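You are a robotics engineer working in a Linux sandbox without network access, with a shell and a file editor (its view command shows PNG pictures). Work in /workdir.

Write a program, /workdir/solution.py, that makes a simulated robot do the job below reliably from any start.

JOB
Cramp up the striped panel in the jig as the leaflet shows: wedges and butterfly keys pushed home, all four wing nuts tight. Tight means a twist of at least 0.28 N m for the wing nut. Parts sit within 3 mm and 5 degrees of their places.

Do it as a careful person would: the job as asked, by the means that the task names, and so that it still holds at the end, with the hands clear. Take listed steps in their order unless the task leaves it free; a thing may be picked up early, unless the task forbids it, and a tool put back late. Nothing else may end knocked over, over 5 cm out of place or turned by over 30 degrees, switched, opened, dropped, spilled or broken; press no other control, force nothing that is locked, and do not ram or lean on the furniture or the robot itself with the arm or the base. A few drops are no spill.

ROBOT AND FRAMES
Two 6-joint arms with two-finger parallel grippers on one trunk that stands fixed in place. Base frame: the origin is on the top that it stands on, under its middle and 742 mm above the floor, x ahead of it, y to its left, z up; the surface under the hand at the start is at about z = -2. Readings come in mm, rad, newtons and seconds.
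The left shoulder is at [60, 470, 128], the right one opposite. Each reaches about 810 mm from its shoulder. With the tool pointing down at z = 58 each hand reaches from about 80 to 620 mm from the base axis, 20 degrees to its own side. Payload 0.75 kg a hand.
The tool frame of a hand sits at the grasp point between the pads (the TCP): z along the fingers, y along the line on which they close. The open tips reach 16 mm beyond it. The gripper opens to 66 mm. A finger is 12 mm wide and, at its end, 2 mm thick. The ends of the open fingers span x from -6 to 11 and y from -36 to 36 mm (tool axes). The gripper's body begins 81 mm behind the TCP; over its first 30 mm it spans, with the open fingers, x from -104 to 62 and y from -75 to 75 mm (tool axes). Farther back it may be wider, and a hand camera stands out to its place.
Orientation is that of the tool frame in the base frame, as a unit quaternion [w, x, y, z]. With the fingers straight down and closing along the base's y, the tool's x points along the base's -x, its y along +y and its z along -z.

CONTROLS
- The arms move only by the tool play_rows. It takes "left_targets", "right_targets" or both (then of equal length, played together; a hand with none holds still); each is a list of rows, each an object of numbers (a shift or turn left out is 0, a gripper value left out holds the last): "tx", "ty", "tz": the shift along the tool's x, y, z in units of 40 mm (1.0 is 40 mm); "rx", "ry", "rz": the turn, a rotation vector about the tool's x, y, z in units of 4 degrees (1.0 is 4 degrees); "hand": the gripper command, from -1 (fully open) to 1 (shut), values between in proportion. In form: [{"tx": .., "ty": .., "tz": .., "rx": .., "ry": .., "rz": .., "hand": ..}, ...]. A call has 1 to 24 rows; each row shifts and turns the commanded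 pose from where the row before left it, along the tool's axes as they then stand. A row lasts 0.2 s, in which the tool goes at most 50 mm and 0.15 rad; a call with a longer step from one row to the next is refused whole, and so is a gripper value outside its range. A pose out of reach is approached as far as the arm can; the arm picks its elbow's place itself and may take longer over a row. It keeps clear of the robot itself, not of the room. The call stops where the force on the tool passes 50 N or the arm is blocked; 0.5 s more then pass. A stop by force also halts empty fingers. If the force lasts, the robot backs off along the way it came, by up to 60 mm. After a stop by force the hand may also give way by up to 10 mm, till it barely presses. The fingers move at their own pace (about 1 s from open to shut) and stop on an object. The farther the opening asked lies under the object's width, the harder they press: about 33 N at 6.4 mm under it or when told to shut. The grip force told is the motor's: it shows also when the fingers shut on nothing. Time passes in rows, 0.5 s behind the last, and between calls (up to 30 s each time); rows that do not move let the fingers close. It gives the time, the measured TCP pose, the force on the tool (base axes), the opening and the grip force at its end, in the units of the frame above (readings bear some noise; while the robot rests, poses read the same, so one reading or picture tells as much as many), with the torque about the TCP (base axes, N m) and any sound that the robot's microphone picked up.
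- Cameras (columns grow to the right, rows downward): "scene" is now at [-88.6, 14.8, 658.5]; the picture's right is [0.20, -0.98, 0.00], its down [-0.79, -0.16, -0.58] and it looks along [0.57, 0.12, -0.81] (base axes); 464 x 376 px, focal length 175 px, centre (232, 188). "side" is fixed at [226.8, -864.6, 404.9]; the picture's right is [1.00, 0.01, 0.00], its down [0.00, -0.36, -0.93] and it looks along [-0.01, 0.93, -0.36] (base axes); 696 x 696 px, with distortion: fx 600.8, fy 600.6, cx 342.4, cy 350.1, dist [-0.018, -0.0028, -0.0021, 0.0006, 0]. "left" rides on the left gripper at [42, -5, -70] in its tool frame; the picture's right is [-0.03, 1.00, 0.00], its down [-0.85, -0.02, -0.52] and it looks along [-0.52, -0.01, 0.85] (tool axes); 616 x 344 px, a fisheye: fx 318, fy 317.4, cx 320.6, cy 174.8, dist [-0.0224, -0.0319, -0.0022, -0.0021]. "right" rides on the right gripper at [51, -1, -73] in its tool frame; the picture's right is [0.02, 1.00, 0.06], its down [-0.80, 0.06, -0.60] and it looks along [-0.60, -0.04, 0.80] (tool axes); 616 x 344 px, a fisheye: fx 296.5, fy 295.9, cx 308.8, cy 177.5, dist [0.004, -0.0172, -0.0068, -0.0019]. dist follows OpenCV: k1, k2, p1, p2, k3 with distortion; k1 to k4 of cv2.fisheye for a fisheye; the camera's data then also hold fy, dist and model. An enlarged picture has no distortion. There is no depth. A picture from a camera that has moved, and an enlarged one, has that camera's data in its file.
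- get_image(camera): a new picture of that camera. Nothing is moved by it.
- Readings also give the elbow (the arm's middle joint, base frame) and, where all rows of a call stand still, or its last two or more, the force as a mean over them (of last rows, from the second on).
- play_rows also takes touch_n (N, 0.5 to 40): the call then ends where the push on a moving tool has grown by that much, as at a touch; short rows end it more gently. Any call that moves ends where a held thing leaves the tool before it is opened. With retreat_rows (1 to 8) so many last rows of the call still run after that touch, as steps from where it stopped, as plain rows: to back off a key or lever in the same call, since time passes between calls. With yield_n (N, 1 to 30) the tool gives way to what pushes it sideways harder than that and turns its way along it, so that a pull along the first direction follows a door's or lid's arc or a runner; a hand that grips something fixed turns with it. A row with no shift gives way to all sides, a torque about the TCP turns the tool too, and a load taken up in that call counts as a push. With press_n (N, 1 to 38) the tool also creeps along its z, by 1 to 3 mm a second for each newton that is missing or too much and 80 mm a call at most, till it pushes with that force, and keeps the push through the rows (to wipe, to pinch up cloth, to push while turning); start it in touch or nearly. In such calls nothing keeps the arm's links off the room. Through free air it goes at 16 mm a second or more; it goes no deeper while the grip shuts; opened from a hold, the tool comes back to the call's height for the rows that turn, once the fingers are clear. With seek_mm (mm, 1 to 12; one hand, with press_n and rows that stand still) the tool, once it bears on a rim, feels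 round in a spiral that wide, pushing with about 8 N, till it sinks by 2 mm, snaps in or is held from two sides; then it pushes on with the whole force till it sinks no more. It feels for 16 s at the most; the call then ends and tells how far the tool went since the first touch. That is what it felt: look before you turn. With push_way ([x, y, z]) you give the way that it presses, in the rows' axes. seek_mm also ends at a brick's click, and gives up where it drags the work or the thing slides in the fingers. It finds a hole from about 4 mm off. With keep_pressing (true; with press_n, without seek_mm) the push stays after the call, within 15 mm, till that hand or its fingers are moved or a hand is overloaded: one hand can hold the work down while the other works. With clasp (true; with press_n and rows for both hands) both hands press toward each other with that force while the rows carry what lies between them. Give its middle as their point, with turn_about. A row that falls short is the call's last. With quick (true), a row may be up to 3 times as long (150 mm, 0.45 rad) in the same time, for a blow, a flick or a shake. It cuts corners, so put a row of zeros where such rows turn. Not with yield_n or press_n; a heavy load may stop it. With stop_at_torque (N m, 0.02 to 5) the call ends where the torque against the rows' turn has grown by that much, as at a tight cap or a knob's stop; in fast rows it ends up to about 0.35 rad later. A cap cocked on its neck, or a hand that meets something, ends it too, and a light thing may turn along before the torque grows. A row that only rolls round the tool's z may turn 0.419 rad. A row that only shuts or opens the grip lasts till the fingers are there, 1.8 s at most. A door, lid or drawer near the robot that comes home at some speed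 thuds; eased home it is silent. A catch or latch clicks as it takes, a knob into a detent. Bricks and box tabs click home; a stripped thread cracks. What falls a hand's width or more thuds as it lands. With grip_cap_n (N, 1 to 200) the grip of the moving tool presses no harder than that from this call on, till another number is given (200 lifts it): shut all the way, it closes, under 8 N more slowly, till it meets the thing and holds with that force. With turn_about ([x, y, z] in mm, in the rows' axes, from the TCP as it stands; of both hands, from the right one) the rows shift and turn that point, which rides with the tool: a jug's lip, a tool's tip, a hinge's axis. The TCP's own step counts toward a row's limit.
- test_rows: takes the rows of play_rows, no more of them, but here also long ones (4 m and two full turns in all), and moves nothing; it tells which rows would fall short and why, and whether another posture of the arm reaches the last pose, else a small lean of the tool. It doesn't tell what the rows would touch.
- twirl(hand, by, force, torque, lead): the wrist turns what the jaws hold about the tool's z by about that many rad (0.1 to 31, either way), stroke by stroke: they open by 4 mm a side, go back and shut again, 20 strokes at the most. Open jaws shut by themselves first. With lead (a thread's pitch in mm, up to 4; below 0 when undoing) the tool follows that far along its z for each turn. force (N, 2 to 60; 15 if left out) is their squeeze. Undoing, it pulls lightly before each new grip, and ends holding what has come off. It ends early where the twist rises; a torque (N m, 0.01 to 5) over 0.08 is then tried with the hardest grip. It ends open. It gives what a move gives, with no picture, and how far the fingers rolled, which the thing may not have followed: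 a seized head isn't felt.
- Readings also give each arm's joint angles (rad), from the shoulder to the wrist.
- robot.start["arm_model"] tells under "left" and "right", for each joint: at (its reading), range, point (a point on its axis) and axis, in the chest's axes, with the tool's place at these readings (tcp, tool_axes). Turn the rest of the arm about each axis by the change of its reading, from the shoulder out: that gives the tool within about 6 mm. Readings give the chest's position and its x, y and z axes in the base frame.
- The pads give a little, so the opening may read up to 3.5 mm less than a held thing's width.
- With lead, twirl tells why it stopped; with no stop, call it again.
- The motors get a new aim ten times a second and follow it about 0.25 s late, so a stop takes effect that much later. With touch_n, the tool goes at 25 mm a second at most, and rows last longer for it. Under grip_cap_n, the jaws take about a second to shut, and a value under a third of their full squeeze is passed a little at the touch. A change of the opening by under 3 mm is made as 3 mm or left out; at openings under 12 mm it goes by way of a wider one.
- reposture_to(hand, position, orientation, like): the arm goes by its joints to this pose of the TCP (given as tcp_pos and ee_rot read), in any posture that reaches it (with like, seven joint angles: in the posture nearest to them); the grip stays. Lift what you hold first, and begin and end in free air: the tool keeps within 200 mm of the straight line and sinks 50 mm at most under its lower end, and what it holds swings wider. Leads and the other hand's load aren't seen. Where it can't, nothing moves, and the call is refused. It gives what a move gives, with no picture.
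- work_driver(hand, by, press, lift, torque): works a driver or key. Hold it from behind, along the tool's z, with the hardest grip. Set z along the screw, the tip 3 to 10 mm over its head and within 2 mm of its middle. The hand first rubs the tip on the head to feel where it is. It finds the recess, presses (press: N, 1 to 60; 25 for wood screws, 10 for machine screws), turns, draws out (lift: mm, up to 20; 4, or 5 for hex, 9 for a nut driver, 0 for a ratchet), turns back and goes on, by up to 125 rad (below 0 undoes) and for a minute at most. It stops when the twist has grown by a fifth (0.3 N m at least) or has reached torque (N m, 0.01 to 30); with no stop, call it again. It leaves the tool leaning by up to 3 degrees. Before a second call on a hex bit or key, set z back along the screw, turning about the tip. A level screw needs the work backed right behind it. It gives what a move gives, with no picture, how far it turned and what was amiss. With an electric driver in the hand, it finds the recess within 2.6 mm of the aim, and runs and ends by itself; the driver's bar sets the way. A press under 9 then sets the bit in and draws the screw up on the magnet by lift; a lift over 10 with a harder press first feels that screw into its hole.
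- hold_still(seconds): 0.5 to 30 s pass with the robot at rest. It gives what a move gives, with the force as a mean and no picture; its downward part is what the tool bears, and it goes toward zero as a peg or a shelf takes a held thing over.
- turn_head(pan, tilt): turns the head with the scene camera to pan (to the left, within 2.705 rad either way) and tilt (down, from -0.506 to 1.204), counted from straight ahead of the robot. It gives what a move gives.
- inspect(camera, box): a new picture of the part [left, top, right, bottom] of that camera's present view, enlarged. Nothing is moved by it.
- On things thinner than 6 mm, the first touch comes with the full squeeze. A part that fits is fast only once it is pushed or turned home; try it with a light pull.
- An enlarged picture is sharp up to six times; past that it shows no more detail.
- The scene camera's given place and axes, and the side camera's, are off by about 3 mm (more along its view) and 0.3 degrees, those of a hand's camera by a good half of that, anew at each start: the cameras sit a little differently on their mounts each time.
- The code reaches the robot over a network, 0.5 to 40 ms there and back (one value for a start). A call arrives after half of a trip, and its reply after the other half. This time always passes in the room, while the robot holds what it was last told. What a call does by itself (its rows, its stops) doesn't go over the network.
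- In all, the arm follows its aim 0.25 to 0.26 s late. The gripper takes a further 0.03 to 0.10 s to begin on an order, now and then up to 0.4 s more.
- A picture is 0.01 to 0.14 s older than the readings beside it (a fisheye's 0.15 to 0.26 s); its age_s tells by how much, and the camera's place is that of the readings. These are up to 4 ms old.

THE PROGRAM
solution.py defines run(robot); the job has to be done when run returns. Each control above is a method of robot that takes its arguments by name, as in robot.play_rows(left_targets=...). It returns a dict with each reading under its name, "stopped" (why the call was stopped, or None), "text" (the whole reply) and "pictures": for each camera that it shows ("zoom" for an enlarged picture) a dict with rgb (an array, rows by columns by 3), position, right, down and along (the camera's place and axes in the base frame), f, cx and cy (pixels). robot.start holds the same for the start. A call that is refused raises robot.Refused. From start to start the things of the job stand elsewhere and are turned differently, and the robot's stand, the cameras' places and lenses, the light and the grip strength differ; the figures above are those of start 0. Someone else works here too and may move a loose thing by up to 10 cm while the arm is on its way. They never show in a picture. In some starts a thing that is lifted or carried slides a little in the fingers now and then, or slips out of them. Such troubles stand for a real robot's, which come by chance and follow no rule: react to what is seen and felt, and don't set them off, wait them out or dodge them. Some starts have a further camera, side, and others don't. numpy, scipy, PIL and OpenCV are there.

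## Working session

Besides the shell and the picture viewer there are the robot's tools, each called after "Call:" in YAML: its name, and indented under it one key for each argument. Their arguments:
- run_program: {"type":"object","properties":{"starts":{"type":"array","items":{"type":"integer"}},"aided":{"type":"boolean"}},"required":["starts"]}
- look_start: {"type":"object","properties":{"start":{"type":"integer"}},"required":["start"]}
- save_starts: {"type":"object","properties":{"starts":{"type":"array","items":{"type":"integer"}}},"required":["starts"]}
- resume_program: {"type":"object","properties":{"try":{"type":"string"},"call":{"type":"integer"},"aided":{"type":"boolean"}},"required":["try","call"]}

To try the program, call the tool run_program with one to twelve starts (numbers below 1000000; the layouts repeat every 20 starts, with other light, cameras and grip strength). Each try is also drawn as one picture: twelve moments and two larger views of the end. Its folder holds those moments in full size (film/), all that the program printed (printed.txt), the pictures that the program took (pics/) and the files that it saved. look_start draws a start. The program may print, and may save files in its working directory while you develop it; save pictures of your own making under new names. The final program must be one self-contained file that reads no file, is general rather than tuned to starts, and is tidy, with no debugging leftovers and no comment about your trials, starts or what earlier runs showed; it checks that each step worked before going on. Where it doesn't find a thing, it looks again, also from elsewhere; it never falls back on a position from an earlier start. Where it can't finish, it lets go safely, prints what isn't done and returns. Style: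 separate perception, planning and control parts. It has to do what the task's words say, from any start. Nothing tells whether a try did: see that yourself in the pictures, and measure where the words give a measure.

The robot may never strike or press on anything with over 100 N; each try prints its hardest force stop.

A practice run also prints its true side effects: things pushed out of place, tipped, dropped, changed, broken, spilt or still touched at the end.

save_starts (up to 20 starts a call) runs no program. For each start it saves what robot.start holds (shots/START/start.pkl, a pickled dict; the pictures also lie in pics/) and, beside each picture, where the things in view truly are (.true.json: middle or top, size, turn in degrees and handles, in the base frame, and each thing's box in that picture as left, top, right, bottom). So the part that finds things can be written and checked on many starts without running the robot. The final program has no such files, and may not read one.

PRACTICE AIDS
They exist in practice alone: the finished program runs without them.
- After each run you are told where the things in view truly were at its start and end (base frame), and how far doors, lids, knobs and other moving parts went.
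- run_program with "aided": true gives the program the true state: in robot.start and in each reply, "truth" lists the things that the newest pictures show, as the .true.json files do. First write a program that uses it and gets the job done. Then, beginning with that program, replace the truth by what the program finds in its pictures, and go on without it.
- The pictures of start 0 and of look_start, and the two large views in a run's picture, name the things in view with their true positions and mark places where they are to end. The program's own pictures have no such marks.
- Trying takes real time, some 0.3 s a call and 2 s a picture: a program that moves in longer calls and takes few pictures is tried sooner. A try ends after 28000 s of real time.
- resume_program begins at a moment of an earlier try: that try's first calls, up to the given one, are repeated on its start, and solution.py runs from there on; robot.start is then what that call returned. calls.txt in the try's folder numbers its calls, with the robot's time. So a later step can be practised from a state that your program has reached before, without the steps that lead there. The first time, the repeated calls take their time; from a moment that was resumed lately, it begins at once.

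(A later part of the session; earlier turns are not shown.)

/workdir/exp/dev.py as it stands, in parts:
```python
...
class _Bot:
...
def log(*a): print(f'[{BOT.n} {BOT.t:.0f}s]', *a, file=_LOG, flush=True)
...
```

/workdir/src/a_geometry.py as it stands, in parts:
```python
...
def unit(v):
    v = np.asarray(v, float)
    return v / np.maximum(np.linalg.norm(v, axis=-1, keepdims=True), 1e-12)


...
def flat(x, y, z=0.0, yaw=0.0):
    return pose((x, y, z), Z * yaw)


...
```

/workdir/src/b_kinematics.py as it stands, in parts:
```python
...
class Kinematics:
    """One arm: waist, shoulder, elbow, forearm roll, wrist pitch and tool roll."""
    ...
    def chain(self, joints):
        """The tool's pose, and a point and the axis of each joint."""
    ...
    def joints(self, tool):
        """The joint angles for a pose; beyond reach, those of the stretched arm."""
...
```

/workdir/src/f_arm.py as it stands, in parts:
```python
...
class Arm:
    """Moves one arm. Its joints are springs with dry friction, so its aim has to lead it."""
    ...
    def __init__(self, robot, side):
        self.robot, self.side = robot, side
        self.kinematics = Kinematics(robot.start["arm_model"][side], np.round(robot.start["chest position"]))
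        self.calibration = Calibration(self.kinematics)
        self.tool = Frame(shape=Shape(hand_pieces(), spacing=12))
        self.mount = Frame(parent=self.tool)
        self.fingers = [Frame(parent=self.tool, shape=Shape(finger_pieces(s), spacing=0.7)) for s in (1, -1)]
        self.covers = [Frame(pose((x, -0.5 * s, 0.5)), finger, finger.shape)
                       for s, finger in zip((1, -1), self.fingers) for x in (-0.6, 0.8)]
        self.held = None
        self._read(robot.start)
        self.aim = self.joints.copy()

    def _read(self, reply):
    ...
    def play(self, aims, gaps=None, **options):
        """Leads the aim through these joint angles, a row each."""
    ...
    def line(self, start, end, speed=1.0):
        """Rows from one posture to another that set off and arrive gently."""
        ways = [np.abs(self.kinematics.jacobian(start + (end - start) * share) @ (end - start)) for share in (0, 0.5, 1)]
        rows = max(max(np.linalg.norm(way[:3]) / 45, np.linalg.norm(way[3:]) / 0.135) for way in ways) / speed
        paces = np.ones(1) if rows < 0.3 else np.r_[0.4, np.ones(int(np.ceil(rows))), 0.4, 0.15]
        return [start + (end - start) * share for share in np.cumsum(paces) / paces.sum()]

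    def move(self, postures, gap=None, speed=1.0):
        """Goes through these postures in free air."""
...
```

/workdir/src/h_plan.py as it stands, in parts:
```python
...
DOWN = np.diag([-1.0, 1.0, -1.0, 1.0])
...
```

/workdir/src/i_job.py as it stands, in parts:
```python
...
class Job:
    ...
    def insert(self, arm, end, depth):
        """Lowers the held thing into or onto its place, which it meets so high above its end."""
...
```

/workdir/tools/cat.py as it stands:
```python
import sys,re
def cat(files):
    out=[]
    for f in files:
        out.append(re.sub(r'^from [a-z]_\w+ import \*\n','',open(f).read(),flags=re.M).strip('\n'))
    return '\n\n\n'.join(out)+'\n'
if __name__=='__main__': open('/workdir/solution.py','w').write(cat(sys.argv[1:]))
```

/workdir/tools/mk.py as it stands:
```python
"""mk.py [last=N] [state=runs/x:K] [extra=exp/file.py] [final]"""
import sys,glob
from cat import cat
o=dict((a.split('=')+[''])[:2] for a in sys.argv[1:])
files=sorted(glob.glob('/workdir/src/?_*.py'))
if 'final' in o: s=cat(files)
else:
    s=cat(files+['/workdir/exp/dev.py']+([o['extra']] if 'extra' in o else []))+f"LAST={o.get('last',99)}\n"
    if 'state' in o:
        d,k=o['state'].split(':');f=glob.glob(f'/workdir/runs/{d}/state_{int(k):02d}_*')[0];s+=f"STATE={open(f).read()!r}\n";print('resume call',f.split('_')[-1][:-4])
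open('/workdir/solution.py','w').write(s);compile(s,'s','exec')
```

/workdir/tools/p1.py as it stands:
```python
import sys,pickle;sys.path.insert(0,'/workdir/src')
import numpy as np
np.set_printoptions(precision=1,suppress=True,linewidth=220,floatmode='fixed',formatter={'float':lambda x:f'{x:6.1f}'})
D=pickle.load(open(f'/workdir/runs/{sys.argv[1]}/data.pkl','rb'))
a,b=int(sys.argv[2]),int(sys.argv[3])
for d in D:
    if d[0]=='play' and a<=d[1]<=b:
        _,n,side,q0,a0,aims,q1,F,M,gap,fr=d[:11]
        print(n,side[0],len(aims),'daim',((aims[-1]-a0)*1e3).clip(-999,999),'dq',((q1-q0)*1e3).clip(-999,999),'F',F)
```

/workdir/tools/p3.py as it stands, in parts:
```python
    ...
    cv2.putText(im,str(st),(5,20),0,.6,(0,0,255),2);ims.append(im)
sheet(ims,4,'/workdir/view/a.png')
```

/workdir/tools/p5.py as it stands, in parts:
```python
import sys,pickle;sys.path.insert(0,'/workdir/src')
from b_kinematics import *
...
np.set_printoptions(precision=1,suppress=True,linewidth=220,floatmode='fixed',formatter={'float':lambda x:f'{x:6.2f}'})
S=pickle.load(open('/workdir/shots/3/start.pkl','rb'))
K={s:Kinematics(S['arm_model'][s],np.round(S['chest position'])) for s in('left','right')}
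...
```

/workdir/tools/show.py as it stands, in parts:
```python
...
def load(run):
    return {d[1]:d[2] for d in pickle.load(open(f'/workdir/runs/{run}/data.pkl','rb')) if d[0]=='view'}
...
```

Call:
run_program:
  starts: [9,2,8]

```text
start 9: the program ran to its end; ended at 645 s after 455 calls; force stops 0; side effects: none; picture: runs/011_start9/film.png
truly, at the start (base frame, mm): dark stave middle [110.0, 216.0, 9.0], turned -100.0 degrees; light stave middle [373.0, 303.0, 9.0], turned -82.0 degrees; dark stave middle [260.0, 291.0, 9.0], turned -63.0 degrees; butterfly key middle [437.0, 120.0, 11.0], turned -100.0 degrees; butterfly key middle [452.0, 228.0, 11.0], turned -97.0 degrees; butterfly key middle [513.0, 226.0, 11.0], turned -107.0 degrees; butterfly key middle [513.0, 307.0, 11.0], turned -101.0 degrees; clamping bar middle [295.0, -251.0, 11.0], turned -6.0 degrees; clamping bar middle [279.0, -337.0, 11.0], turned 3.0 degrees; red wedge middle [472.0, -443.0, 46.0], turned 86.0 degrees; red wedge middle [467.0, -511.0, 46.0], turned 86.0 degrees; thick washer middle [354.0, -435.0, 20.0], turned -105.0 degrees; thick washer middle [350.0, -503.0, 20.0], turned -99.0 degrees; thick washer middle [413.0, -438.0, 20.0], turned 110.0 degrees; thick washer middle [408.0, -507.0, 20.0], turned 72.0 degrees; wing nut middle [225.0, -445.0, 20.0], turned 101.0 degrees
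truly, at the end (base frame, mm): dark stave middle [240.0, -57.0, 43.0], turned -92.0 degrees; light stave middle [292.0, -59.0, 43.0], turned -92.0 degrees; dark stave middle [345.0, -61.0, 43.0], turned 88.0 degrees; butterfly key middle [268.0, 7.0, 55.0], turned -92.0 degrees; butterfly key middle [265.0, -80.0, 55.0], turned -92.0 degrees; butterfly key middle [318.0, -38.0, 60.0], turned -92.0 degrees; butterfly key middle [316.0, -126.0, 55.0], turned 88.0 degrees; clamping bar middle [295.0, -251.0, 11.0], turned -6.0 degrees; clamping bar middle [296.0, 54.0, 65.0], turned -2.0 degrees; red wedge middle [206.0, -104.0, 55.0], turned 88.0 degrees; red wedge middle [209.0, -7.0, 55.0], turned 88.0 degrees; thick washer middle [354.0, -435.0, 20.0], turned -105.0 degrees; thick washer middle [350.0, -503.0, 20.0], turned -99.0 degrees; thick washer middle [412.0, -438.0, 20.0], turned 110.0 degrees; thick washer middle [407.0, -507.0, 20.0], turned 72.0 degrees; wing nut middle [225.0, -445.0, 20.0], turned 101.0 degrees
FAIL 455 Trouble('no hand can get at the bar')

start 2: the program ran to its end; ended at 843 s after 657 calls; force stops 0; side effects: none; picture: runs/011_start2/film.png
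truly, at the start (base frame, mm): dark stave middle [105.0, 232.0, 9.0], turned -108.0 degrees; light stave middle [253.0, 256.0, 9.0], turned -74.0 degrees; dark stave middle [374.0, 245.0, 9.0], turned -79.0 degrees; butterfly key middle [508.0, 166.0, 11.0], turned -70.0 degrees; butterfly key middle [497.0, 249.0, 11.0], turned -102.0 degrees; butterfly key middle [453.0, 189.0, 11.0], turned -69.0 degrees; butterfly key middle [493.0, 316.0, 11.0], turned -65.0 degrees; clamping bar middle [230.0, -296.0, 11.0], turned 5.0 degrees; clamping bar middle [361.0, -376.0, 11.0], turned 4.0 degrees; red wedge middle [557.0, -446.0, 47.0], turned 94.0 degrees; red wedge middle [562.0, -516.0, 47.0], turned 94.0 degrees; thick washer middle [437.0, -455.0, 21.0], turned -81.0 degrees; thick washer middle [443.0, -525.0, 21.0], turned -93.0 degrees; thick washer middle [497.0, -451.0, 21.0], turned -71.0 degrees; thick washer middle [501.0, -520.0, 21.0], turned -89.0 degrees; wing nut middle [307.0, -473.0, 20.0], turned 31.0 degrees
truly, at the end (base frame, mm): dark stave middle [369.0, -80.0, 45.0], turned 97.0 degrees; light stave middle [316.0, -86.0, 44.0], turned -83.0 degrees; dark stave middle [263.0, -93.0, 45.0], turned -83.0 degrees; butterfly key middle [292.0, -112.0, 58.0], turned -83.0 degrees; butterfly key middle [340.0, -60.0, 57.0], turned -83.0 degrees; butterfly key middle [349.0, -149.0, 59.0], turned -83.0 degrees; butterfly key middle [281.0, -23.0, 57.0], turned 97.0 degrees; clamping bar middle [301.0, 27.0, 67.0], turned -173.0 degrees; clamping bar middle [329.0, -201.0, 69.0], turned -173.0 degrees; red wedge middle [225.0, -47.0, 56.0], turned 97.0 degrees; red wedge middle [237.0, -145.0, 56.0], turned 97.0 degrees; thick washer middle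 [437.0, -455.0, 21.0], turned -81.0 degrees; thick washer middle [442.0, -524.0, 21.0], turned -93.0 degrees; thick washer middle [450.0, -493.0, 11.0], turned 9.0 degrees; thick washer middle [437.0, -188.0, 83.0], turned -111.0 degrees; wing nut middle [306.0, -472.0, 20.0], turned 31.0 degrees
FAIL 657 Trouble('the right arm was stopped: stopped in row 5 (right hand): the held thing left the tool; the commanded pose is now the measured one')

start 8: the program ran to its end; ended at 76 s after 61 calls; force stops 0; side effects: none; picture: runs/011_start8/film.png
truly, at the start (base frame, mm): dark stave middle [270.0, 439.0, 4.0], turned 89.0 degrees; light stave middle [192.0, 458.0, 4.0], turned 87.0 degrees; dark stave middle [376.0, 431.0, 4.0], turned -98.0 degrees; butterfly key middle [465.0, 270.0, 7.0], turned -116.0 degrees; butterfly key middle [463.0, 337.0, 7.0], turned -72.0 degrees; butterfly key middle [440.0, 377.0, 7.0], turned -74.0 degrees; butterfly key middle [454.0, 502.0, 7.0], turned -93.0 degrees; clamping bar middle [364.0, -120.0, 7.0], turned 2.0 degrees; clamping bar middle [240.0, -211.0, 7.0], turned 5.0 degrees; red wedge middle [519.0, -300.0, 44.0], turned 84.0 degrees; red wedge middle [511.0, -371.0, 44.0], turned 84.0 degrees; thick washer middle [395.0, -288.0, 16.0], turned 69.0 degrees; thick washer middle [389.0, -359.0, 16.0], turned 76.0 degrees; thick washer middle [457.0, -294.0, 16.0], turned 69.0 degrees; thick washer middle [449.0, -366.0, 16.0], turned 55.0 degrees; wing nut middle [287.0, -276.0, 16.0], turned -105.0 degrees
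truly, at the end (base frame, mm): dark stave middle [359.0, 82.0, 40.0], turned 92.0 degrees; light stave middle [192.0, 458.0, 4.0], turned 87.0 degrees; dark stave middle [376.0, 431.0, 4.0], turned -98.0 degrees; butterfly key middle [465.0, 270.0, 7.0], turned -116.0 degrees; butterfly key middle [463.0, 337.0, 7.0], turned -72.0 degrees; butterfly key middle [440.0, 377.0, 7.0], turned -74.0 degrees; butterfly key middle [454.0, 502.0, 7.0], turned -93.0 degrees; clamping bar middle [364.0, -120.0, 7.0], turned 2.0 degrees; clamping bar middle [240.0, -211.0, 7.0], turned 5.0 degrees; red wedge middle [519.0, -300.0, 44.0], turned 84.0 degrees; red wedge middle [511.0, -371.0, 44.0], turned 84.0 degrees; thick washer middle [395.0, -288.0, 16.0], turned 69.0 degrees; thick washer middle [389.0, -359.0, 16.0], turned 76.0 degrees; thick washer middle [457.0, -294.0, 16.0], turned 69.0 degrees; thick washer middle [449.0, -366.0, 16.0], turned 55.0 degrees; wing nut middle [287.0, -276.0, 16.0], turned -105.0 degrees
FAIL 61 Trouble('no hand can get at the light stave')
```

```bash
cd /workdir && cat > tools/lg.sh <<'E'
#!/bin/bash
# lg.sh run fromstep tostep
awk -v a=$2 -v b=$3 '/STEP/{for(i=1;i<=NF;i++)if($i=="STEP")k=$(i+1)} k>=a&&k<=b' /workdir/runs/$1/log.txt | sed -E 's/ +/ /g; s/\[ /[/g; s/\. / /g; s/\.\]/]/g; s/ \]/]/g; s/^\[([0-9]+) [0-9]+s\]/\1/; s/ [0-9.]+s$//; s/-0 /0 /g' | grep -v " way " | cut -c1-${4:-210}
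E
chmod +x tools/lg.sh; grep -h "STEP\|scale" runs/011_start2/log.txt | cut -c1-150; tools/lg.sh 011_start2 4 5; tools/lg.sh 011_start2 11 12
```

```text
[24 12s] scale 1.026861153383048 jig [320.84 -83.39  -3.  ] 6.8741473436507485 21 mounts [array([-0.3, -1.4,  2.7,  0.1,  0. ,  0.1]), array([ 2.7,  0
[24 12s] STEP 0 lay_stave ['dark stave', 0] real 27
[74 93s] STEP 1 lay_stave ['light stave', 1] real 91
[112 152s] STEP 2 lay_stave ['dark stave', 2] real 139
[152 210s] STEP 3 set_wedge [1] real 187
[194 262s] STEP 4 set_wedge [-1] real 240
[233 313s] STEP 5 set_key [26.1, 22.0] real 290
[316 408s] STEP 6 set_key [26.1, -65.0] real 407
[391 512s] STEP 7 set_key [-25.9, -22.0] real 521
[509 640s] STEP 8 set_key [-25.9, 65.0] real 724
[542 688s] STEP 9 slip_on ['bar', 0, 112.0, 54.0] real 784
[589 748s] STEP 10 slip_on ['bar', 0, -112.0, 54.0] real 851
[617 792s] STEP 11 slip_on ['washer', 106.0, -112.0, 78.0] real 901
[637 821s] STEP 12 slip_on ['washer', 106.0, 112.0, 78.0] real 941
    log('STEP', k, step.__name__, arguments, f'real {time.time() - _T0:.0f}'); step(*arguments)
    self.insert(arm, end, (STUD_TOP - z) * self.scene.scale)
194 STEP 4 set_wedge [-1] real 240
194 HOP wedge [569 -515 7] right cost 0.0 to [244 -142 19] True
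197 look r dtool [0.2 -0.2 -0.1 0 0.1 -0] seen 5 jig 0.00/0 wedge 0.82/58 [0 -0.1 0 0 0 0.1] injig [189.3 -445.8 9.9 0 0 87.3]
198 settle 1 calls True [0.4 -1.1 0.6] [0.1 0 0.4] bend 0.95
199 look r dtool [0.2 -0.2 -0.1 0 0 -0] seen 4 jig 0.00/0 wedge 0.92/74 [0.1 0 0 0 0 -0] injig [189.3 -445.7 9.9 0 0 87.3]
200 settle 1 calls True [-0.2 -0.1 -0.2] [0 -0.3 -0.1] bend 1.01
201 gap 0 -> 29.4 33.4 N
203 look r dtool [0.1 -0.3 0.1 0 0 0] seen 5 jig 0.00/0 held 0.93/103 [0.5 0.3 0.4 0.2 -0.1 0.1] injig [188.3 -445.5 46.7 0.6 0.3 87.6]
206 look r dtool [-2.6 -0.5 -1.2 0 0 -0] seen 8 jig 0.68/842 held 0.88/101 [-0.5 -0.8 -0.2 -0.3 0.1 -0.2] injig [-78.2 -47.7 79.7 -3.7 -3.8 89.6]
218 settle 12 calls False [-0.1 0.9 -0] [-0.2 -0.6 0.1] bend 1.66
219 look r dtool [-0.7 -0.1 -0.8 0 0 -0] seen 8 jig 0.69/884 held 0.91/102 [0.5 0.1 -0.4 0 -0.1 0.1] injig [-82.4 -46.6 57.3 -3.4 -3.8 90]
224 settle 5 calls True [-0.1 0.1 0.3] [0.1 -0.5 0.3] bend 1.66
225 bear [0.1 0 -2] off [0.2 -0.5 -0.3] [-0.1 0 0.1] F [0.9 2.4 4] gap 29.4
226 bear [0.2 0 -3] off [0.6 -0.9 -0.5] [-0.1 0 0.2] F [0.8 3 5.9] gap 29.4
227 look r dtool [-0.2 0.2 -0.2 0 0 -0] seen 7 jig 0.68/905 held 0.88/81 [0.1 0.5 0.7 0.2 -0.1 0] injig [-81.4 -48.4 21.9 -2.7 -3.2 89.8]
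228 bear [1.7 0.2 -24.9] off [0.2 -0.4 -1.5] [0 0.1 0.1] F [-0.9 2.8 23.1] gap 29.4
229 bear [0.1 0 -1] off [-0.2 -0.1 0] [0 0 -0.1] F [-2.9 -1.8 2.6] gap 29.4
230 look r dtool [-0.1 0.1 -0.6 0 0 -0] seen 7 jig 0.69/895 held 0.89/80 [-0.1 -0.3 -0.3 -0.2 0 0.1] injig [-81.2 -48.4 20.4 -3.1 -3.3 90]
231 gap 36.4 -> 36.4 0.1 N
233 look r dtool [-0.8 -0.2 0.1 0.1 0 -0] seen 7 jig 0.69/858 wedge 0.89/65 [0 0 -0.1 0 0 -0] injig [-81.2 -48.4 20.2 -3.1 -3.2 90]
233 STEP 5 set_key [26.1, 22.0] real 290
233 HOP key [503 253 -3] left cost 1.4 to [345 -58 42] True
236 look l dtool [-1 -0.5 1.3 0.1 -0.2 0] seen 4 jig 0.00/0 key 0.77/98 [0.4 -0.3 0 0 0 -0] injig [216 304.4 0 0 0 71.3]
237 settle 1 calls True [-1.2 0.8 -0.5] [0.2 0.2 -0.1] bend 1.22
238 look l dtool [-0.1 0.2 0.2 0 0 0] seen 3 jig 0.00/0 key 0.78/124 [0 0 0 0 0 0] injig [216 304.4 0.1 0 0 71.3]
240 settle 2 calls True [-0.6 0.5 -0.8] [-0.1 -0.2 -0] bend 1.22
241 gap 0 -> 37.8 33.2 N
243 look l dtool [-0.1 -0.1 0.2 0 -0.1 -0] seen 4 jig 0.00/0 held 0.82/128 [-0.2 0.1 0 -0.3 0 0.1] injig [215.3 303.5 27.5 0.7 0.5 71.3]
246 look l dtool [0.5 -0.1 -0.7 0.1 0.2 0] seen 6 jig 0.92/319 held 0.70/125 [0.1 -0.1 -1.3 -0.2 0 -0] injig [26.8 22 79.9 -1.1 -0.3 90.1]
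257 settle 11 calls True [-0.2 -0.3 -0.2] [0 -0.2 0.1] bend 0.57
258 look l dtool [-0.4 0 0.6 0.1 0.1 -0] seen 5 jig 0.91/309 held 0.61/125 [-0.3 0 1.5 -0.3 0.1 0.1] injig [25.9 21.7 57.5 -0.3 -0.3 90]
258 settle 0 calls True [-0.2 -0.3 0.6] [0.4 -0.1 0.1] bend 0.57
259 bear [0 0 -2] off [1.1 -3.3 7.4] [0.4 0.9 0.2] F [4 -9.7 12.6] gap 37.8
260 bear [0 0 -2] off [-0.9 -3.4 7.5] [0.2 0.9 0.3] F [-7.4 11.5 5] gap 37.8
261 bear [0 0 -2] off [2.9 -2.9 7.4] [0.4 1.2 -0.1] F [10.4 -16.2 5.9] gap 37.8
262 bear [0 0 -2] off [0.4 -3.5 7.4] [0.4 0.9 -0] F [4.6 -8 12] gap 37.8
263 bear [0 0 -2] off [2.4 -2.4 7.4] [0.5 0.9 0.1] F [-9.5 17.5 2.6] gap 37.8
265 look l dtool [0 -0.1 0 0 0.1 0] seen 5 jig 0.91/306 held 0.64/127 [0.2 0 -0.2 0.2 -0.1 -0.1] injig [29.7 15.7 62.8 -1.3 0.4 90.3]
267 settle 2 calls True [0.1 0.2 0.9] [0.1 0.4 0.1] bend 0.6
268 look l dtool [-0.1 -0.1 0.2 0 0 0] seen 5 jig 0.92/311 held 0.68/127 [-0.1 0.1 -0.1 -0.2 0 0] injig [26.2 22.1 57.5 -0.6 0 89.9]
268 settle 0 calls True [0 0.2 0.6] [0.3 0.4 0.2] bend 0.6
269 bear [0 0 -2] off [-0.5 0.3 4] [-0.2 0 -0] F [2.5 -3.8 10.1] gap 37.8
270 bear [0 0 -2] off [-2.5 0.2 3.9] [-0.3 -0.1 0.2] F [-9.7 13.9 3.7] gap 37.8
271 bear [0 0 -2] off [1.3 0.3 3.8] [-0.3 0.1 -0.2] F [9.2 -13.9 5] gap 37.8
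272 bear [0 0 -2] off [-0.6 -1.4 3.9] [-0.2 0.3 0.1] F [8.1 -15.3 4] gap 37.8
273 bear [0 0 -2] off [-0.6 2.2 3.9] [-0.2 -0.1 0.1] F [-8.9 18.6 1.4] gap 37.8
275 look l dtool [-0.7 0 0.5 0.2 0.1 0] seen 5 jig 0.88/309 held 0.57/135 [-0.2 -0.5 -0.1 0.1 1.1 -0.2] injig [25.8 22.7 50.9 -0.4 0.7 89.9]
287 settle 12 calls False [-0.2 0.8 -2.9] [-0.7 -0.1 -0.2] bend 0.54
288 look l dtool [-0.4 0.1 0.2 0.1 0 0] seen 5 jig 0.91/313 held 0.64/129 [0 0.4 0.2 0 -0.9 0.1] injig [25.3 23.2 54 1.2 -0.2 90.2]
293 settle 5 calls True [-0.1 0.2 0.1] [-0.4 -0.7 0.1] bend 0.53
294 look l dtool [0 -0.1 0.1 0 0.1 0] seen 5 jig 0.92/309 held 0.62/127 [0.1 0.2 0.5 0 0.1 0] injig [25.9 22.4 57.4 0.8 -0.2 89.8]
306 settle 12 calls False [-0.7 -0.2 -1] [-0.6 -0.6 0.3] bend 0.54
307 bear [0 0 -2] off [-0.2 0.3 5.9] [-0.2 -0.2 -0] F [7.3 -12.7 8] gap 37.8
308 bear [0 0 -2] off [-1.7 0.2 2.2] [-0.1 -0.1 0.1] F [-6.7 11.8 6.4] gap 37.8
309 bear [0 0 -3] off [0.1 0.7 0.7] [0 -0.1 -0] F [4.3 -7.7 10.3] gap 37.8
310 look l dtool [-0.1 0.3 0.2 0.1 0.1 0] seen 5 jig 0.89/309 held 0.48/132 [1.5 -0.4 0.5 0.3 -4.3 -0.8] injig [26.4 24.1 45 3.6 -3.2 89.1]
311 bear [0 0 -20] off [0.4 1.9 1.5] [0.1 -0.6 0.4] F [9.4 -18.6 16.8] gap 37.8
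312 bear [0 0 -1] off [-0.1 -0.3 -0] [-0.1 -0.2 -0] F [-1.2 0.1 5.8] gap 37.8
313 look l dtool [-0.1 0 0.1 0 0 0] seen 5 jig 0.93/312 held 0.52/119 [-0.4 0.8 -0.6 1 1.2 0.6] injig [25.8 23.3 44.8 0.3 1.2 90.2]
314 gap 44.8 -> 44.8 0.5 N
316 look l dtool [-0.3 0.2 -0.1 0 0 0] seen 5 jig 0.94/309 key 0.64/98 [-0.3 0 0 0.2 0.4 -0.1] injig [25.8 23 44.7 0.1 1.6 90.1]
617 STEP 11 slip_on ['washer', 106.0, -112.0, 78.0] real 901
617 HOP washer [508 -518 14] right cost 0.0 to [443 -185 77] True
619 look r dtool [-0.4 0.4 0.3 0.2 0.1 -0.1] seen 7 jig 0.79/100 washer 0.71/80 [0.3 -0.3 0 0 0 -3.5] injig [130.1 -442.1 16.8 0 0 83.8]
620 settle 1 calls True [0.1 -0.6 0.5] [-0.1 0.2 0] bend 1.43
621 look r dtool [-0.2 -0.3 -0.3 0.1 0 -0] seen 7 jig 0.81/56 washer 0.75/96 [-0.1 0.1 0 0 0 -1.7] injig [130 -442.2 16.7 0 0 82.2]
623 settle 2 calls True [0.6 -0.1 -0.1] [-0.2 -0.1 0] bend 1.43
624 gap 0 -> 23.2 33.1 N
626 look r dtool [0.7 0 -0.8 -0.2 0.4 -0] seen 4 jig 0.01/2 held 0.88/80 [0.4 0.8 -0.3 0.4 -0.6 0] injig [130 -442.1 44.7 0.7 0.6 82.2]
628 look r dtool [0 -0.8 0.2 -0.1 -0.2 0] seen 9 jig 0.72/484 held 0.86/81 [-0.2 -0.3 0.2 0.3 -0.3 0] injig [105 -111.5 114 0.9 -0.3 60.1]
630 settle 2 calls True [0 0.1 -1] [-0.4 0.1 -0.1] bend 1.16
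631 look r dtool [-0.3 -0.1 -0.2 0.1 0 0] seen 8 jig 0.72/516 held 0.75/84 [-0.2 -0.1 -0.2 -0.1 0 0.1] injig [105.9 -111.9 91.9 -0.3 0.2 60.1]
631 settle 0 calls True [-0.1 0.1 -1] [-0.2 0.3 -0.1] bend 1.16
632 bear [0 0 -2] off [-1 -0.5 -1.1] [0 0.2 -0.2] F [2.5 2.1 3.9] gap 23.2
633 bear [0 0 -2] off [-0.8 -1.1 1.7] [-0.1 0 0.1] F [-1.3 -1.1 4.7] gap 23.2
634 look r dtool [-0.1 -0.2 -0.4 0 0.1 0] seen 9 jig 0.72/529 held 0.79/72 [0.2 0.1 0.1 -0.2 0.1 0] injig [105.2 -112.6 80.2 -0.3 0.1 59.9]
635 gap 30.2 -> 30.2 0.0 N
637 look r dtool [-0.1 -0.4 0.1 -0.1 0 -0] seen 9 jig 0.71/575 washer 0.74/67 [-0.9 0.4 2 0.1 -0.1 -0] injig [105.2 -112.6 80 0.1 -0.1 60]
637 STEP 12 slip_on ['washer', 106.0, 112.0, 78.0] real 941
637 HOP washer [503 -449 14] right cost 3.2 to [415 44 77] True
639 look r dtool [0.8 -4.3 -4.7 0.1 0.1 -0.5] seen 7 jig 0.44/49 washer 0.95/65 [0.2 1.2 0 0 0 -0.1] injig [132.4 -374.2 16.9 0 0 87.1]
640 settle 1 calls True [0.6 -1.3 -1.5] [0.3 -0.1 0.2] bend 1.45
641 look r dtool [0.4 -1.2 -0.9 0.1 0 -0] seen 5 jig 0.00/0 washer 0.86/87 [0.1 0.2 -0.1 0 0 0.2] injig [132.2 -374.1 16.9 0 0 87.3]
653 settle 12 calls False [-0.4 0.5 -0.7] [0.1 0 -0.1] bend 1.45
654 gap 0 -> 22.7 32.9 N
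656 look r dtool [0.5 -1.5 -2.5 0 0.2 -0.1] seen 6 jig 0.00/0 held 0.77/73 [-0.9 0.3 -2.3 -0.1 -0.5 0] injig [132.6 -376.4 46.5 0.2 -0.3 87.9]
657 TEXT ['stopped in row 5 (right hand): the held thing left the tool; the commanded pose is now the measured one'] stopped in row 5 (right hand): the held thing left the tool; the commanded pose is now the me
657 Traceback (most recent call last):
 File "solution.py", line 1617, in run
 log('STEP', k, step.__name__, arguments, f'real {time.time() - _T0:.0f}'); step(*arguments)
 ~~~~^^^^^^^^^^^^
 File "solution.py", line 1501, in slip_on
 self.insert(arm, end, (STUD_TOP - z) * self.scene.scale)
 ~~~~~~~~~~~^^^^^^^^^^^^^^^^^^^^^^^^^^^^^^^^^^^^^^^^^^^^^
 File "solution.py", line 1429, in insert
 self.travel(arm, shifted(end, (depth + 25) * Z) @ inv(thing.local))
 ~~~~~~~~~~~^^^^^^^^^^^^^^^^^^^^^^^^^^^^^^^^^^^^^^^^^^^^^^^^^^^^^^^^
 File "solution.py", line 1350, in travel
 arm.move(self.planner.way(arm, tool, max(arm.gap, gap or 0)), gap)
 ~~~~~~~~^^^^^^^^^^^^^^^^^^^^^^^^^^^^^^^^^^^^^^^^^^^^^^^^^^^^^^^^^^
 File "solution.py", line 1006, in move
 self.play(aims, gap)
 ~~~~~~~~~^^^^^^^^^^^
 File "solution.py", line 1541, in <lambda>
 setattr(cls, name, lambda self, *a, **k: f(old, self, *a, **k))
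 ~^^^^^^^^^^^^^^^^^^^^
 File "solution.py", line 1577, in _
 try: return old(self, aims, *a, **k)
 ~~~^^^^^^^^^^^^^^^^^^^^^
 File "solution.py", line 985, in play
 raise Trouble(f"the {self.side} arm was stopped: {reply['stopped']}")
<run_path>.Trouble: the right arm was stopped: stopped in row 5 (right hand): the held thing left the tool; the commanded pose is now the measured one
```

```bash
cd /workdir && python tools/p1.py 011_start2 207 218 | cut -c1-115; python tools/p1.py 011_start2 642 653| cut -c1-115;  python tools/p1.py 011_start2 247 259| cut -c1-145; for s in 9 2 8; do grep -h "gap 0 " runs/011_start$s/log.txt | awk '{printf "%s/%s ", $6,$7}'; head -1 runs/011_start$s/log.txt | cut -c1-30; python -c "
import json
print([t['size'][0]/280 for t in json.load(open('shots/$s/pics/000_scene.true.json'))['things'] if 'stave' in t['name']][0])"; done
```

```text
207 r 5 daim [   6.5   18.6   57.7   12.4  -67.8   -2.3] dq [   8.5   22.0   50.1    6.9  -58.0    8.6] F [   0.9  
208 r 1 daim [  -1.8   -3.3   -2.9   -6.9   -0.8  -11.9] dq [   0.0   -0.7    0.4    0.9   -5.4  -16.7] F [  -0.4  
209 r 4 daim [   0.0   -0.0    0.0   -5.0    6.4   24.6] dq [   0.1   -0.1    8.3   -5.6   -0.2   17.4] F [   2.2  
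210 r 1 daim [   0.0  -17.3    0.0    3.9   -8.1  -14.2] dq [  -0.4   -8.7    0.1    0.1   -0.1   -8.1] F [   3.9  
211 r 1 daim [   0.0   21.3    0.0    0.8   -6.4   14.6] dq [   0.7    0.8   -0.3    0.1  -13.1   10.2] F [   0.6  
212 r 4 daim [   0.0    3.9    0.0   -4.4    9.6  -14.0] dq [   0.2   13.1   -0.3    0.2   10.5   -5.5] F [  -2.5  
213 r 4 daim [   0.0  -25.9    0.0   -1.3   -5.6   11.6] dq [  -0.3   -4.5    0.8   -7.0   -0.0    5.6] F [   3.1  
214 r 1 daim [   0.0   -5.2    0.0    9.0   -4.4  -15.5] dq [  -0.4  -10.7   -0.2   10.9   -8.8   -7.5] F [   3.2  
215 r 4 daim [   0.0   22.1    0.0   -8.3    7.4   13.8] dq [   0.1    5.0    0.3   -9.2    9.7   12.1] F [  -2.0  
216 r 1 daim [   0.0   -3.3    0.0    7.4   -7.5  -20.5] dq [   0.2    0.8   -0.7    4.5   -1.3  -14.2] F [  -4.2  
217 r 1 daim [   0.0    0.0    0.0   -4.0   -3.1   15.2] dq [   0.1   -1.1    1.2   -0.5   -8.7    0.0] F [   0.0  
218 r 1 daim [   0.0   -0.0    0.0   -0.7    6.7    7.2] dq [  -0.2    0.4   -0.4    0.2    0.1    5.9] F [   0.8  
642 r 4 daim [  11.3   11.7   11.9   -2.1  -16.1    5.8] dq [   1.1    6.7   18.4   -1.1  -22.0    8.3] F [   3.1  
643 r 1 daim [  -1.8   -4.2   -2.7    6.8   -3.6  -17.9] dq [   2.0    2.9   -0.1   -0.1    6.0   -6.1] F [  -8.5  
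644 r 1 daim [   0.0  -19.9    0.0   -0.1   -9.4   11.4] dq [  -0.0   -0.2    0.2    2.7  -14.0    2.7] F [   4.1  
645 r 1 daim [   0.0   -6.3    0.0   -6.6    6.5  -11.0] dq [   0.1   -4.7   -0.2   -4.4    8.5   -3.0] F [   4.5  
646 r 1 daim [   0.0    4.2    0.0    6.7   -7.9   11.1] dq [   1.1   -1.6   -0.1    0.6   -7.6    1.7] F [   5.4  
647 r 1 daim [   0.0   19.2    0.0   -5.7    5.8    2.7] dq [  -0.1    0.2   -0.2    3.6    2.1    0.3] F [   2.5  
648 r 1 daim [   0.0    4.6    0.0   -5.6    0.5    2.9] dq [   0.1    2.1    0.4   -7.0    3.7    2.5] F [  -3.1  
649 r 1 daim [   0.0   -4.2    0.0    4.6   -6.4  -11.7] dq [   0.1   -0.1    0.1    0.1    1.2    0.0] F [  -7.8  
650 r 1 daim [   0.0    0.0  -12.0    1.4   -3.8   -1.8] dq [   0.5    2.3  -10.8    2.8   -2.9   -2.9] F [ -10.2  
651 r 1 daim [   0.0    7.8    2.7   -5.9   13.6   13.1] dq [  -0.2    5.6   -0.1   -4.8    6.2    3.2] F [  -6.5  
652 r 1 daim [   0.0  -23.0    0.0    7.7    4.5  -12.9] dq [   0.7    0.8   -0.4    3.4    6.2   -1.2] F [   2.9  
653 r 1 daim [   0.0   -3.0    0.0   -4.8   -4.4   -1.0] dq [   0.1   -1.4   -0.4    1.6   -1.0   -3.8] F [   2.0  
247 l 5 daim [  12.0   16.7   46.3  -14.6  -48.2    7.9] dq [   0.4   19.5   47.6   -7.9  -51.3    3.7] F [   1.6   -3.0    3.5]
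248 l 1 daim [  -0.7  -29.7   -3.0    7.5    5.3    0.9] dq [  -0.0    1.4   -9.9    2.1   16.3    0.7] F [  -3.0    3.5   -4.4]
249 l 1 daim [   0.0    5.1   -0.0    2.2  -10.3   -2.4] dq [  -0.3    0.3  -21.8    1.0    5.0   -0.8] F [  -8.0   12.9   -3.0]
250 l 4 daim [   0.0   30.9   -0.0    1.9   10.5   -9.5] dq [   0.2   15.1    1.6    3.4   -4.3   -0.6] F [   1.6   -0.5    4.9]
251 l 1 daim [   0.0  -31.7    0.0   -5.3    9.8    1.9] dq [   0.7   -2.8    6.3   -2.6   10.3   -0.4] F [  10.5  -19.3    0.6]
252 l 4 daim [   0.0   -6.4    0.0   -1.0   -9.3    9.7] dq [   0.3   -8.6    5.0   -4.1  -12.1    2.2] F [  10.8  -20.7    0.3]
253 l 1 daim [   0.0    5.2    0.0    5.5    5.5   -2.3] dq [  -0.4   -4.7   13.7    6.6   -4.7    2.7] F [  10.3  -17.5    0.4]
254 l 1 daim [   0.0   -7.7    0.0   -7.1   -8.6  -10.9] dq [   0.7    0.2   -0.9   -7.0    4.6   -5.5] F [   3.0   -4.8   -2.9]
255 l 4 daim [   0.0   -5.6    0.0    5.2   -8.7   14.3] dq [  -0.5   -9.3   -0.4    5.5  -15.0    2.1] F [   9.9  -16.6   -0.3]
256 l 4 daim [   0.0   33.1    0.0   -6.5   10.0    1.3] dq [   0.2    7.7    1.2   -3.6    9.5    1.4] F [ -10.0   16.3   -3.0]
257 l 1 daim [   0.0   -5.1    0.0    1.0   -8.2   -2.1] dq [   0.3    1.2   -3.4   -1.4   -1.9    1.9] F [  -7.5   12.2   -2.8]
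259 l 7 daim [   4.6   13.3   34.5   -7.7  -28.0    8.0] dq [   2.2   -0.6   14.5   -8.5  -29.6    6.8] F [   4.0   -9.7   12.6]
51.8/31.3 51.8/30.8 51.8/30.9 29.1/31.5 29.1/31.0 37.2/30.6 37.2/31.3 37.2/30.7 37.2/31.5 37.2/30.7 27.7/30.9 [2 3s]  gap 66 -> 66.1 0.1 N
1.0071428571428571
52.6/32.3 52.6/32.8 52.6/32.6 29.4/32.9 29.4/33.4 37.8/33.2 37.8/32.7 37.8/33.0 37.8/32.8 37.8/33.0 28.3/33.3 28.3/33.3 23.2/33.1 22.7/32.9 [2 2s]  gap 66 -> 66.1 0.0 N
1.025
54.7/30.4 [2 4s]  gap 66 -> 66.0 0.1 N
1.0571428571428572
```

```bash
cd /workdir && cat > exp/servo2.py <<'E'
def run(robot):
    global BOT
    BOT = _Bot(robot)
    arm = Arm(BOT, 'right'); sh = arm.kinematics.shoulder
    q = arm.kinematics.joints(flat(sh[0] + 480, sh[1] + 60, 150, 0.124) @ DOWN)
    arm.move([q]); arm.move([q]); arm.play([arm.joints] * 2); out = []
    def seq(name, rows, n=30, **kw):
        for i in range(n):
            s = 1 if i % 2 == 0 else -1
            r = BOT.play_rows(right_targets=[{k: s * v / (40 if k[0] == 't' else 69.8) for k, v in row.items()} for row in rows], **kw)
            arm._read(r); out.append((name, arm.joints, arm.force, arm.moment, r['time_s']))
    seq('zero', [{'tx': 0}], 12)
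    for s in (0.02, 0.1, 0.3, 1, 2): seq(f'ty{s}', [{'ty': s}])
    seq('rz1', [{'rz': 1}]); seq('rz8', [{'rz': 8}]); seq('tz4', [{'tz': 4}])
    seq('ty.3+zeros', [{'ty': .3}] + [{'tx': 0}] * 4); seq('5x.06', [{'ty': .06}] * 5); seq('1,-1,.3', [{'ty': 1}, {'ty': -1}, {'ty': .3}])
    seq('touch', [{'ty': 1}], touch_n=40)
    pickle.dump(out, open('servo.pkl', 'wb'))
E
python tools/mk.py extra=exp/servo2.py
```

```text
(no output)
```

Call:
run_program:
  starts: [3]

```text
start 3: the program ran to its end; ended at 335 s after 375 calls; force stops 0; side effects: none; picture: runs/012_start3/film.png
truly, at the start (base frame, mm): dark stave middle [154.0, 161.0, 10.0], turned -93.0 degrees; light stave middle [289.0, 321.0, 10.0], turned -76.0 degrees; dark stave middle [446.0, 258.0, 10.0], turned -102.0 degrees; butterfly key middle [486.0, 56.0, 12.0], turned -50.0 degrees; butterfly key middle [494.0, 130.0, 12.0], turned -80.0 degrees; butterfly key middle [593.0, 264.0, 12.0], turned -69.0 degrees; butterfly key middle [567.0, 174.0, 12.0], turned -88.0 degrees; clamping bar middle [412.0, -287.0, 12.0], turned 0.0 degrees; clamping bar middle [325.0, -370.0, 12.0], turned 7.0 degrees; red wedge middle [458.0, -481.0, 46.0], turned 84.0 degrees; red wedge middle [451.0, -548.0, 46.0], turned 84.0 degrees; thick washer middle [343.0, -469.0, 21.0], turned 77.0 degrees; thick washer middle [336.0, -536.0, 21.0], turned 75.0 degrees; thick washer middle [400.0, -476.0, 21.0], turned -89.0 degrees; thick washer middle [393.0, -542.0, 21.0], turned -77.0 degrees; wing nut middle [223.0, -478.0, 20.0], turned -49.0 degrees
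truly, at the end (base frame, mm): dark stave middle [154.0, 161.0, 10.0], turned -93.0 degrees; light stave middle [289.0, 321.0, 10.0], turned -76.0 degrees; dark stave middle [446.0, 258.0, 10.0], turned -102.0 degrees; butterfly key middle [486.0, 56.0, 12.0], turned -50.0 degrees; butterfly key middle [494.0, 130.0, 12.0], turned -80.0 degrees; butterfly key middle [593.0, 264.0, 12.0], turned -69.0 degrees; butterfly key middle [567.0, 174.0, 12.0], turned -88.0 degrees; clamping bar middle [412.0, -287.0, 12.0], turned 0.0 degrees; clamping bar middle [325.0, -370.0, 12.0], turned 7.0 degrees; red wedge middle [458.0, -481.0, 46.0], turned 84.0 degrees; red wedge middle [451.0, -548.0, 46.0], turned 84.0 degrees; thick washer middle [343.0, -469.0, 21.0], turned 77.0 degrees; thick washer middle [336.0, -536.0, 21.0], turned 75.0 degrees; thick washer middle [400.0, -476.0, 21.0], turned -89.0 degrees; thick washer middle [393.0, -542.0, 21.0], turned -77.0 degrees; wing nut middle [223.0, -478.0, 20.0], turned -49.0 degrees
```

```bash
cd /workdir && cat > tools/p6.py <<'E'
import sys,pickle,glob;sys.path.insert(0,'/workdir/src')
from b_kinematics import *
S=pickle.load(open('/workdir/shots/3/start.pkl','rb'));k=Kinematics(S['arm_model']['right'],np.round(S['chest position']))
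D=pickle.load(open(sorted(glob.glob('runs/*_start3/servo.pkl'))[-1],'rb'))
Q=np.array([d[1] for d in D]);F=np.array([d[2] for d in D]);print(Q[0])
W=np.array([k.chain(q)[1][3]-k.shoulder for q in Q]);u=unit(W[0]);
im=np.full((900,len(D)*4+40,3),255,np.uint8)
def plot(y,y0,sc,name):
    cv2.line(im,(0,y0),(9999,y0),(200,200,200));cv2.polylines(im,[np.c_[np.arange(len(y))*4+20,y0-y*sc].astype(np.int32)],0,(200,0,0),1,cv2.LINE_AA);cv2.putText(im,name,(2,y0-30),0,.4,(0,0,255))
plot(F@u,90,5,'F radial 5px/N')
for j in range(6): plot((Q[:,j]-Q[:,j].mean())*1e3,210+j*120,6,f'q{j} 6px/mrad')
for i,d in enumerate(D):
    if i==0 or d[0]!=D[i-1][0]: cv2.line(im,(i*4+18,0),(i*4+18,900),(0,160,0));cv2.putText(im,d[0],(i*4+20,12),0,.45,(0,0,0))
cv2.imwrite('view/a.png',im)
E
python tools/p6.py
```

```text
[ 0.12520668  0.45402518  1.19580288 -0.00212918  1.49303971 -0.00285338]
```

View /workdir/view/a.png

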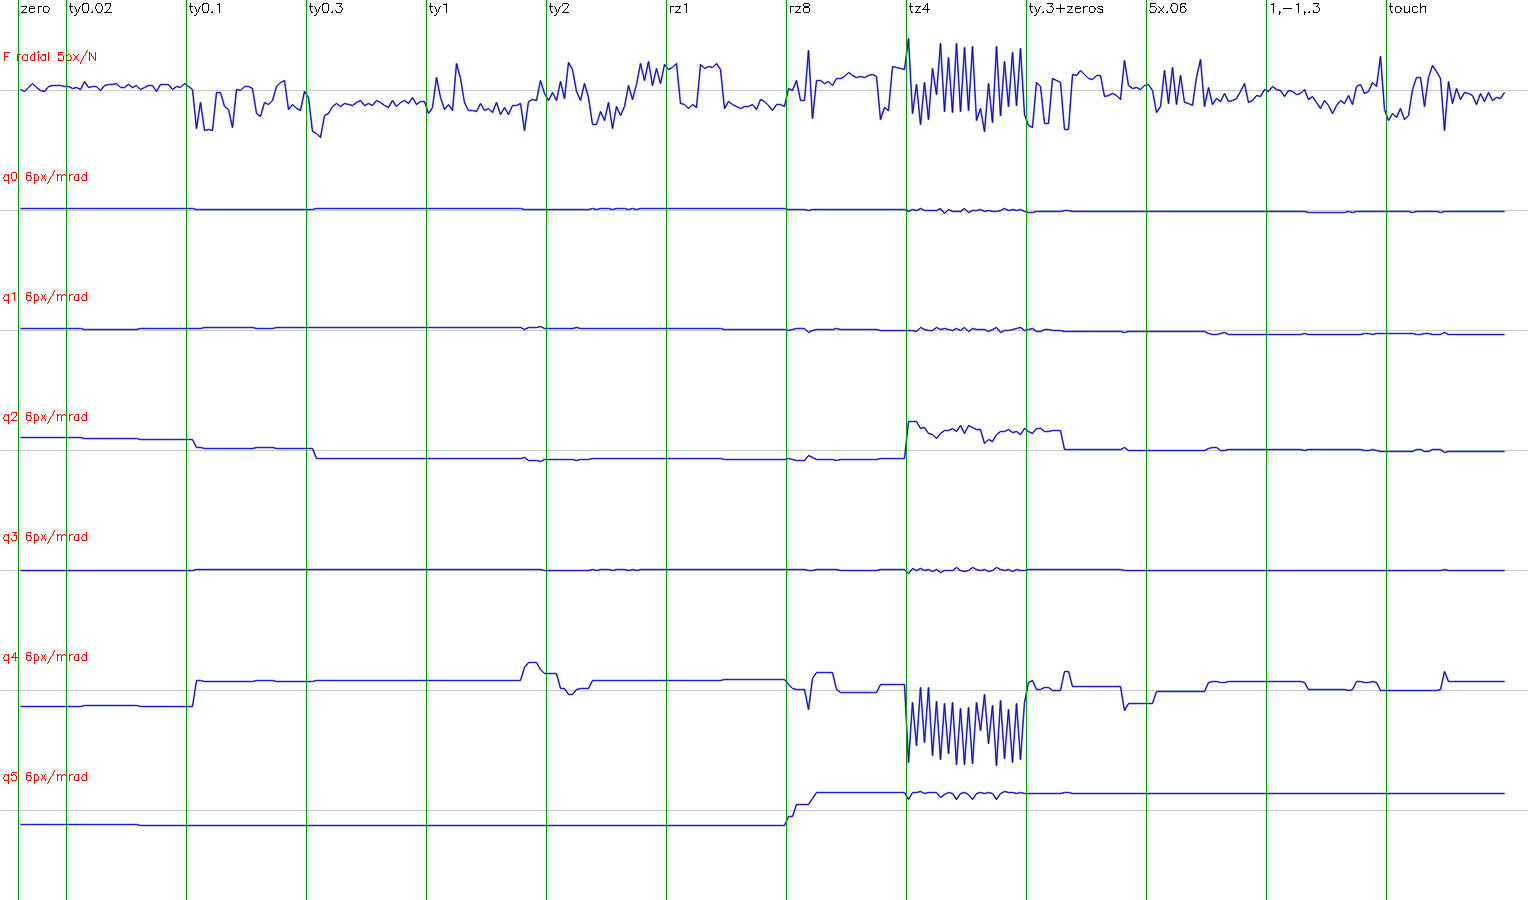

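```bash
cd /workdir && cat > exp/servo2.py <<'E'
def run(robot):
    global BOT
    BOT = _Bot(robot)
    arm = Arm(BOT, 'right'); sh = arm.kinematics.shoulder
    q = arm.kinematics.joints(flat(sh[0] + 500, sh[1] + 60, 150, 0.8) @ DOWN)
    arm.move([q]); arm.move([q]); arm.play([arm.joints] * 2); out = []
    w = np.array([.0003, 0, 0, 0, 0, 0])
    def seq(name, step, n=25, wig=0):
        for i in range(n):
            a = arm.aim + np.array(step) / 1000
            arm.play([a] + [a + w, a] * wig); out.append((name, arm.joints - arm.aim + q, arm.force, arm.moment, arm.joints))
    seq('pitch+.5', [0, 0, 0, 0, .5, 0], 35); seq('pitch+2', [0, 0, 0, 0, 2, 0]); seq('pitch-5', [0, 0, 0, 0, -5, 0]); seq('p+5 wig', [0, 0, 0, 0, 5, 0], wig=2)
    seq('roll1', [0, 0, 0, 0, 0, 1], 35); seq('roll5', [0, 0, 0, 0, 0, 5]); seq('fore1', [0, 0, 0, 1, 0, 0]); seq('fore-4', [0, 0, 0, -4, 0, 0])
    seq('sh-3', [0, -3, 0, 0, 0, 0]); seq('el+3', [0, 0, 3, 0, 0, 0]); seq('waist2', [2, 0, 0, 0, 0, 0]); seq('all', [3, 2, -3, 4, -5, 7]); seq('all wig', [-3, -2, 3, -4, 5, -7], wig=2)
    pickle.dump(out, open('servo.pkl', 'wb'))
E
python tools/mk.py extra=exp/servo2.py
```

```text
(no output)
```

Call:
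run_program:
  starts: [3]

```text
start 3: the program ran to its end; ended at 295 s after 348 calls; force stops 0; side effects: none; picture: runs/013_start3/film.png
truly, at the start (base frame, mm): dark stave middle [154.0, 161.0, 10.0], turned -93.0 degrees; light stave middle [289.0, 321.0, 10.0], turned -76.0 degrees; dark stave middle [446.0, 258.0, 10.0], turned -102.0 degrees; butterfly key middle [486.0, 56.0, 12.0], turned -50.0 degrees; butterfly key middle [494.0, 130.0, 12.0], turned -80.0 degrees; butterfly key middle [593.0, 264.0, 12.0], turned -69.0 degrees; butterfly key middle [567.0, 174.0, 12.0], turned -88.0 degrees; clamping bar middle [412.0, -287.0, 12.0], turned 0.0 degrees; clamping bar middle [325.0, -370.0, 12.0], turned 7.0 degrees; red wedge middle [458.0, -481.0, 46.0], turned 84.0 degrees; red wedge middle [451.0, -548.0, 46.0], turned 84.0 degrees; thick washer middle [343.0, -469.0, 21.0], turned 77.0 degrees; thick washer middle [336.0, -536.0, 21.0], turned 75.0 degrees; thick washer middle [400.0, -476.0, 21.0], turned -89.0 degrees; thick washer middle [393.0, -542.0, 21.0], turned -77.0 degrees; wing nut middle [223.0, -478.0, 20.0], turned -49.0 degrees
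truly, at the end (base frame, mm): dark stave middle [154.0, 161.0, 10.0], turned -93.0 degrees; light stave middle [289.0, 321.0, 10.0], turned -76.0 degrees; dark stave middle [446.0, 258.0, 10.0], turned -102.0 degrees; butterfly key middle [486.0, 56.0, 12.0], turned -50.0 degrees; butterfly key middle [494.0, 130.0, 12.0], turned -80.0 degrees; butterfly key middle [593.0, 264.0, 12.0], turned -69.0 degrees; butterfly key middle [567.0, 174.0, 12.0], turned -88.0 degrees; clamping bar middle [412.0, -287.0, 12.0], turned 0.0 degrees; clamping bar middle [325.0, -370.0, 12.0], turned 7.0 degrees; red wedge middle [458.0, -481.0, 46.0], turned 84.0 degrees; red wedge middle [451.0, -548.0, 46.0], turned 84.0 degrees; thick washer middle [343.0, -469.0, 21.0], turned 77.0 degrees; thick washer middle [336.0, -536.0, 21.0], turned 75.0 degrees; thick washer middle [400.0, -476.0, 21.0], turned -89.0 degrees; thick washer middle [393.0, -542.0, 21.0], turned -77.0 degrees; wing nut middle [223.0, -478.0, 20.0], turned -49.0 degrees
```

```bash
cd /workdir && python tools/p6.py
```

```text
[ 1.19505301e-01  5.31621290e-01  1.06046692e+00 -7.26661184e-04
  1.54754782e+00 -6.83865104e-01]
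```

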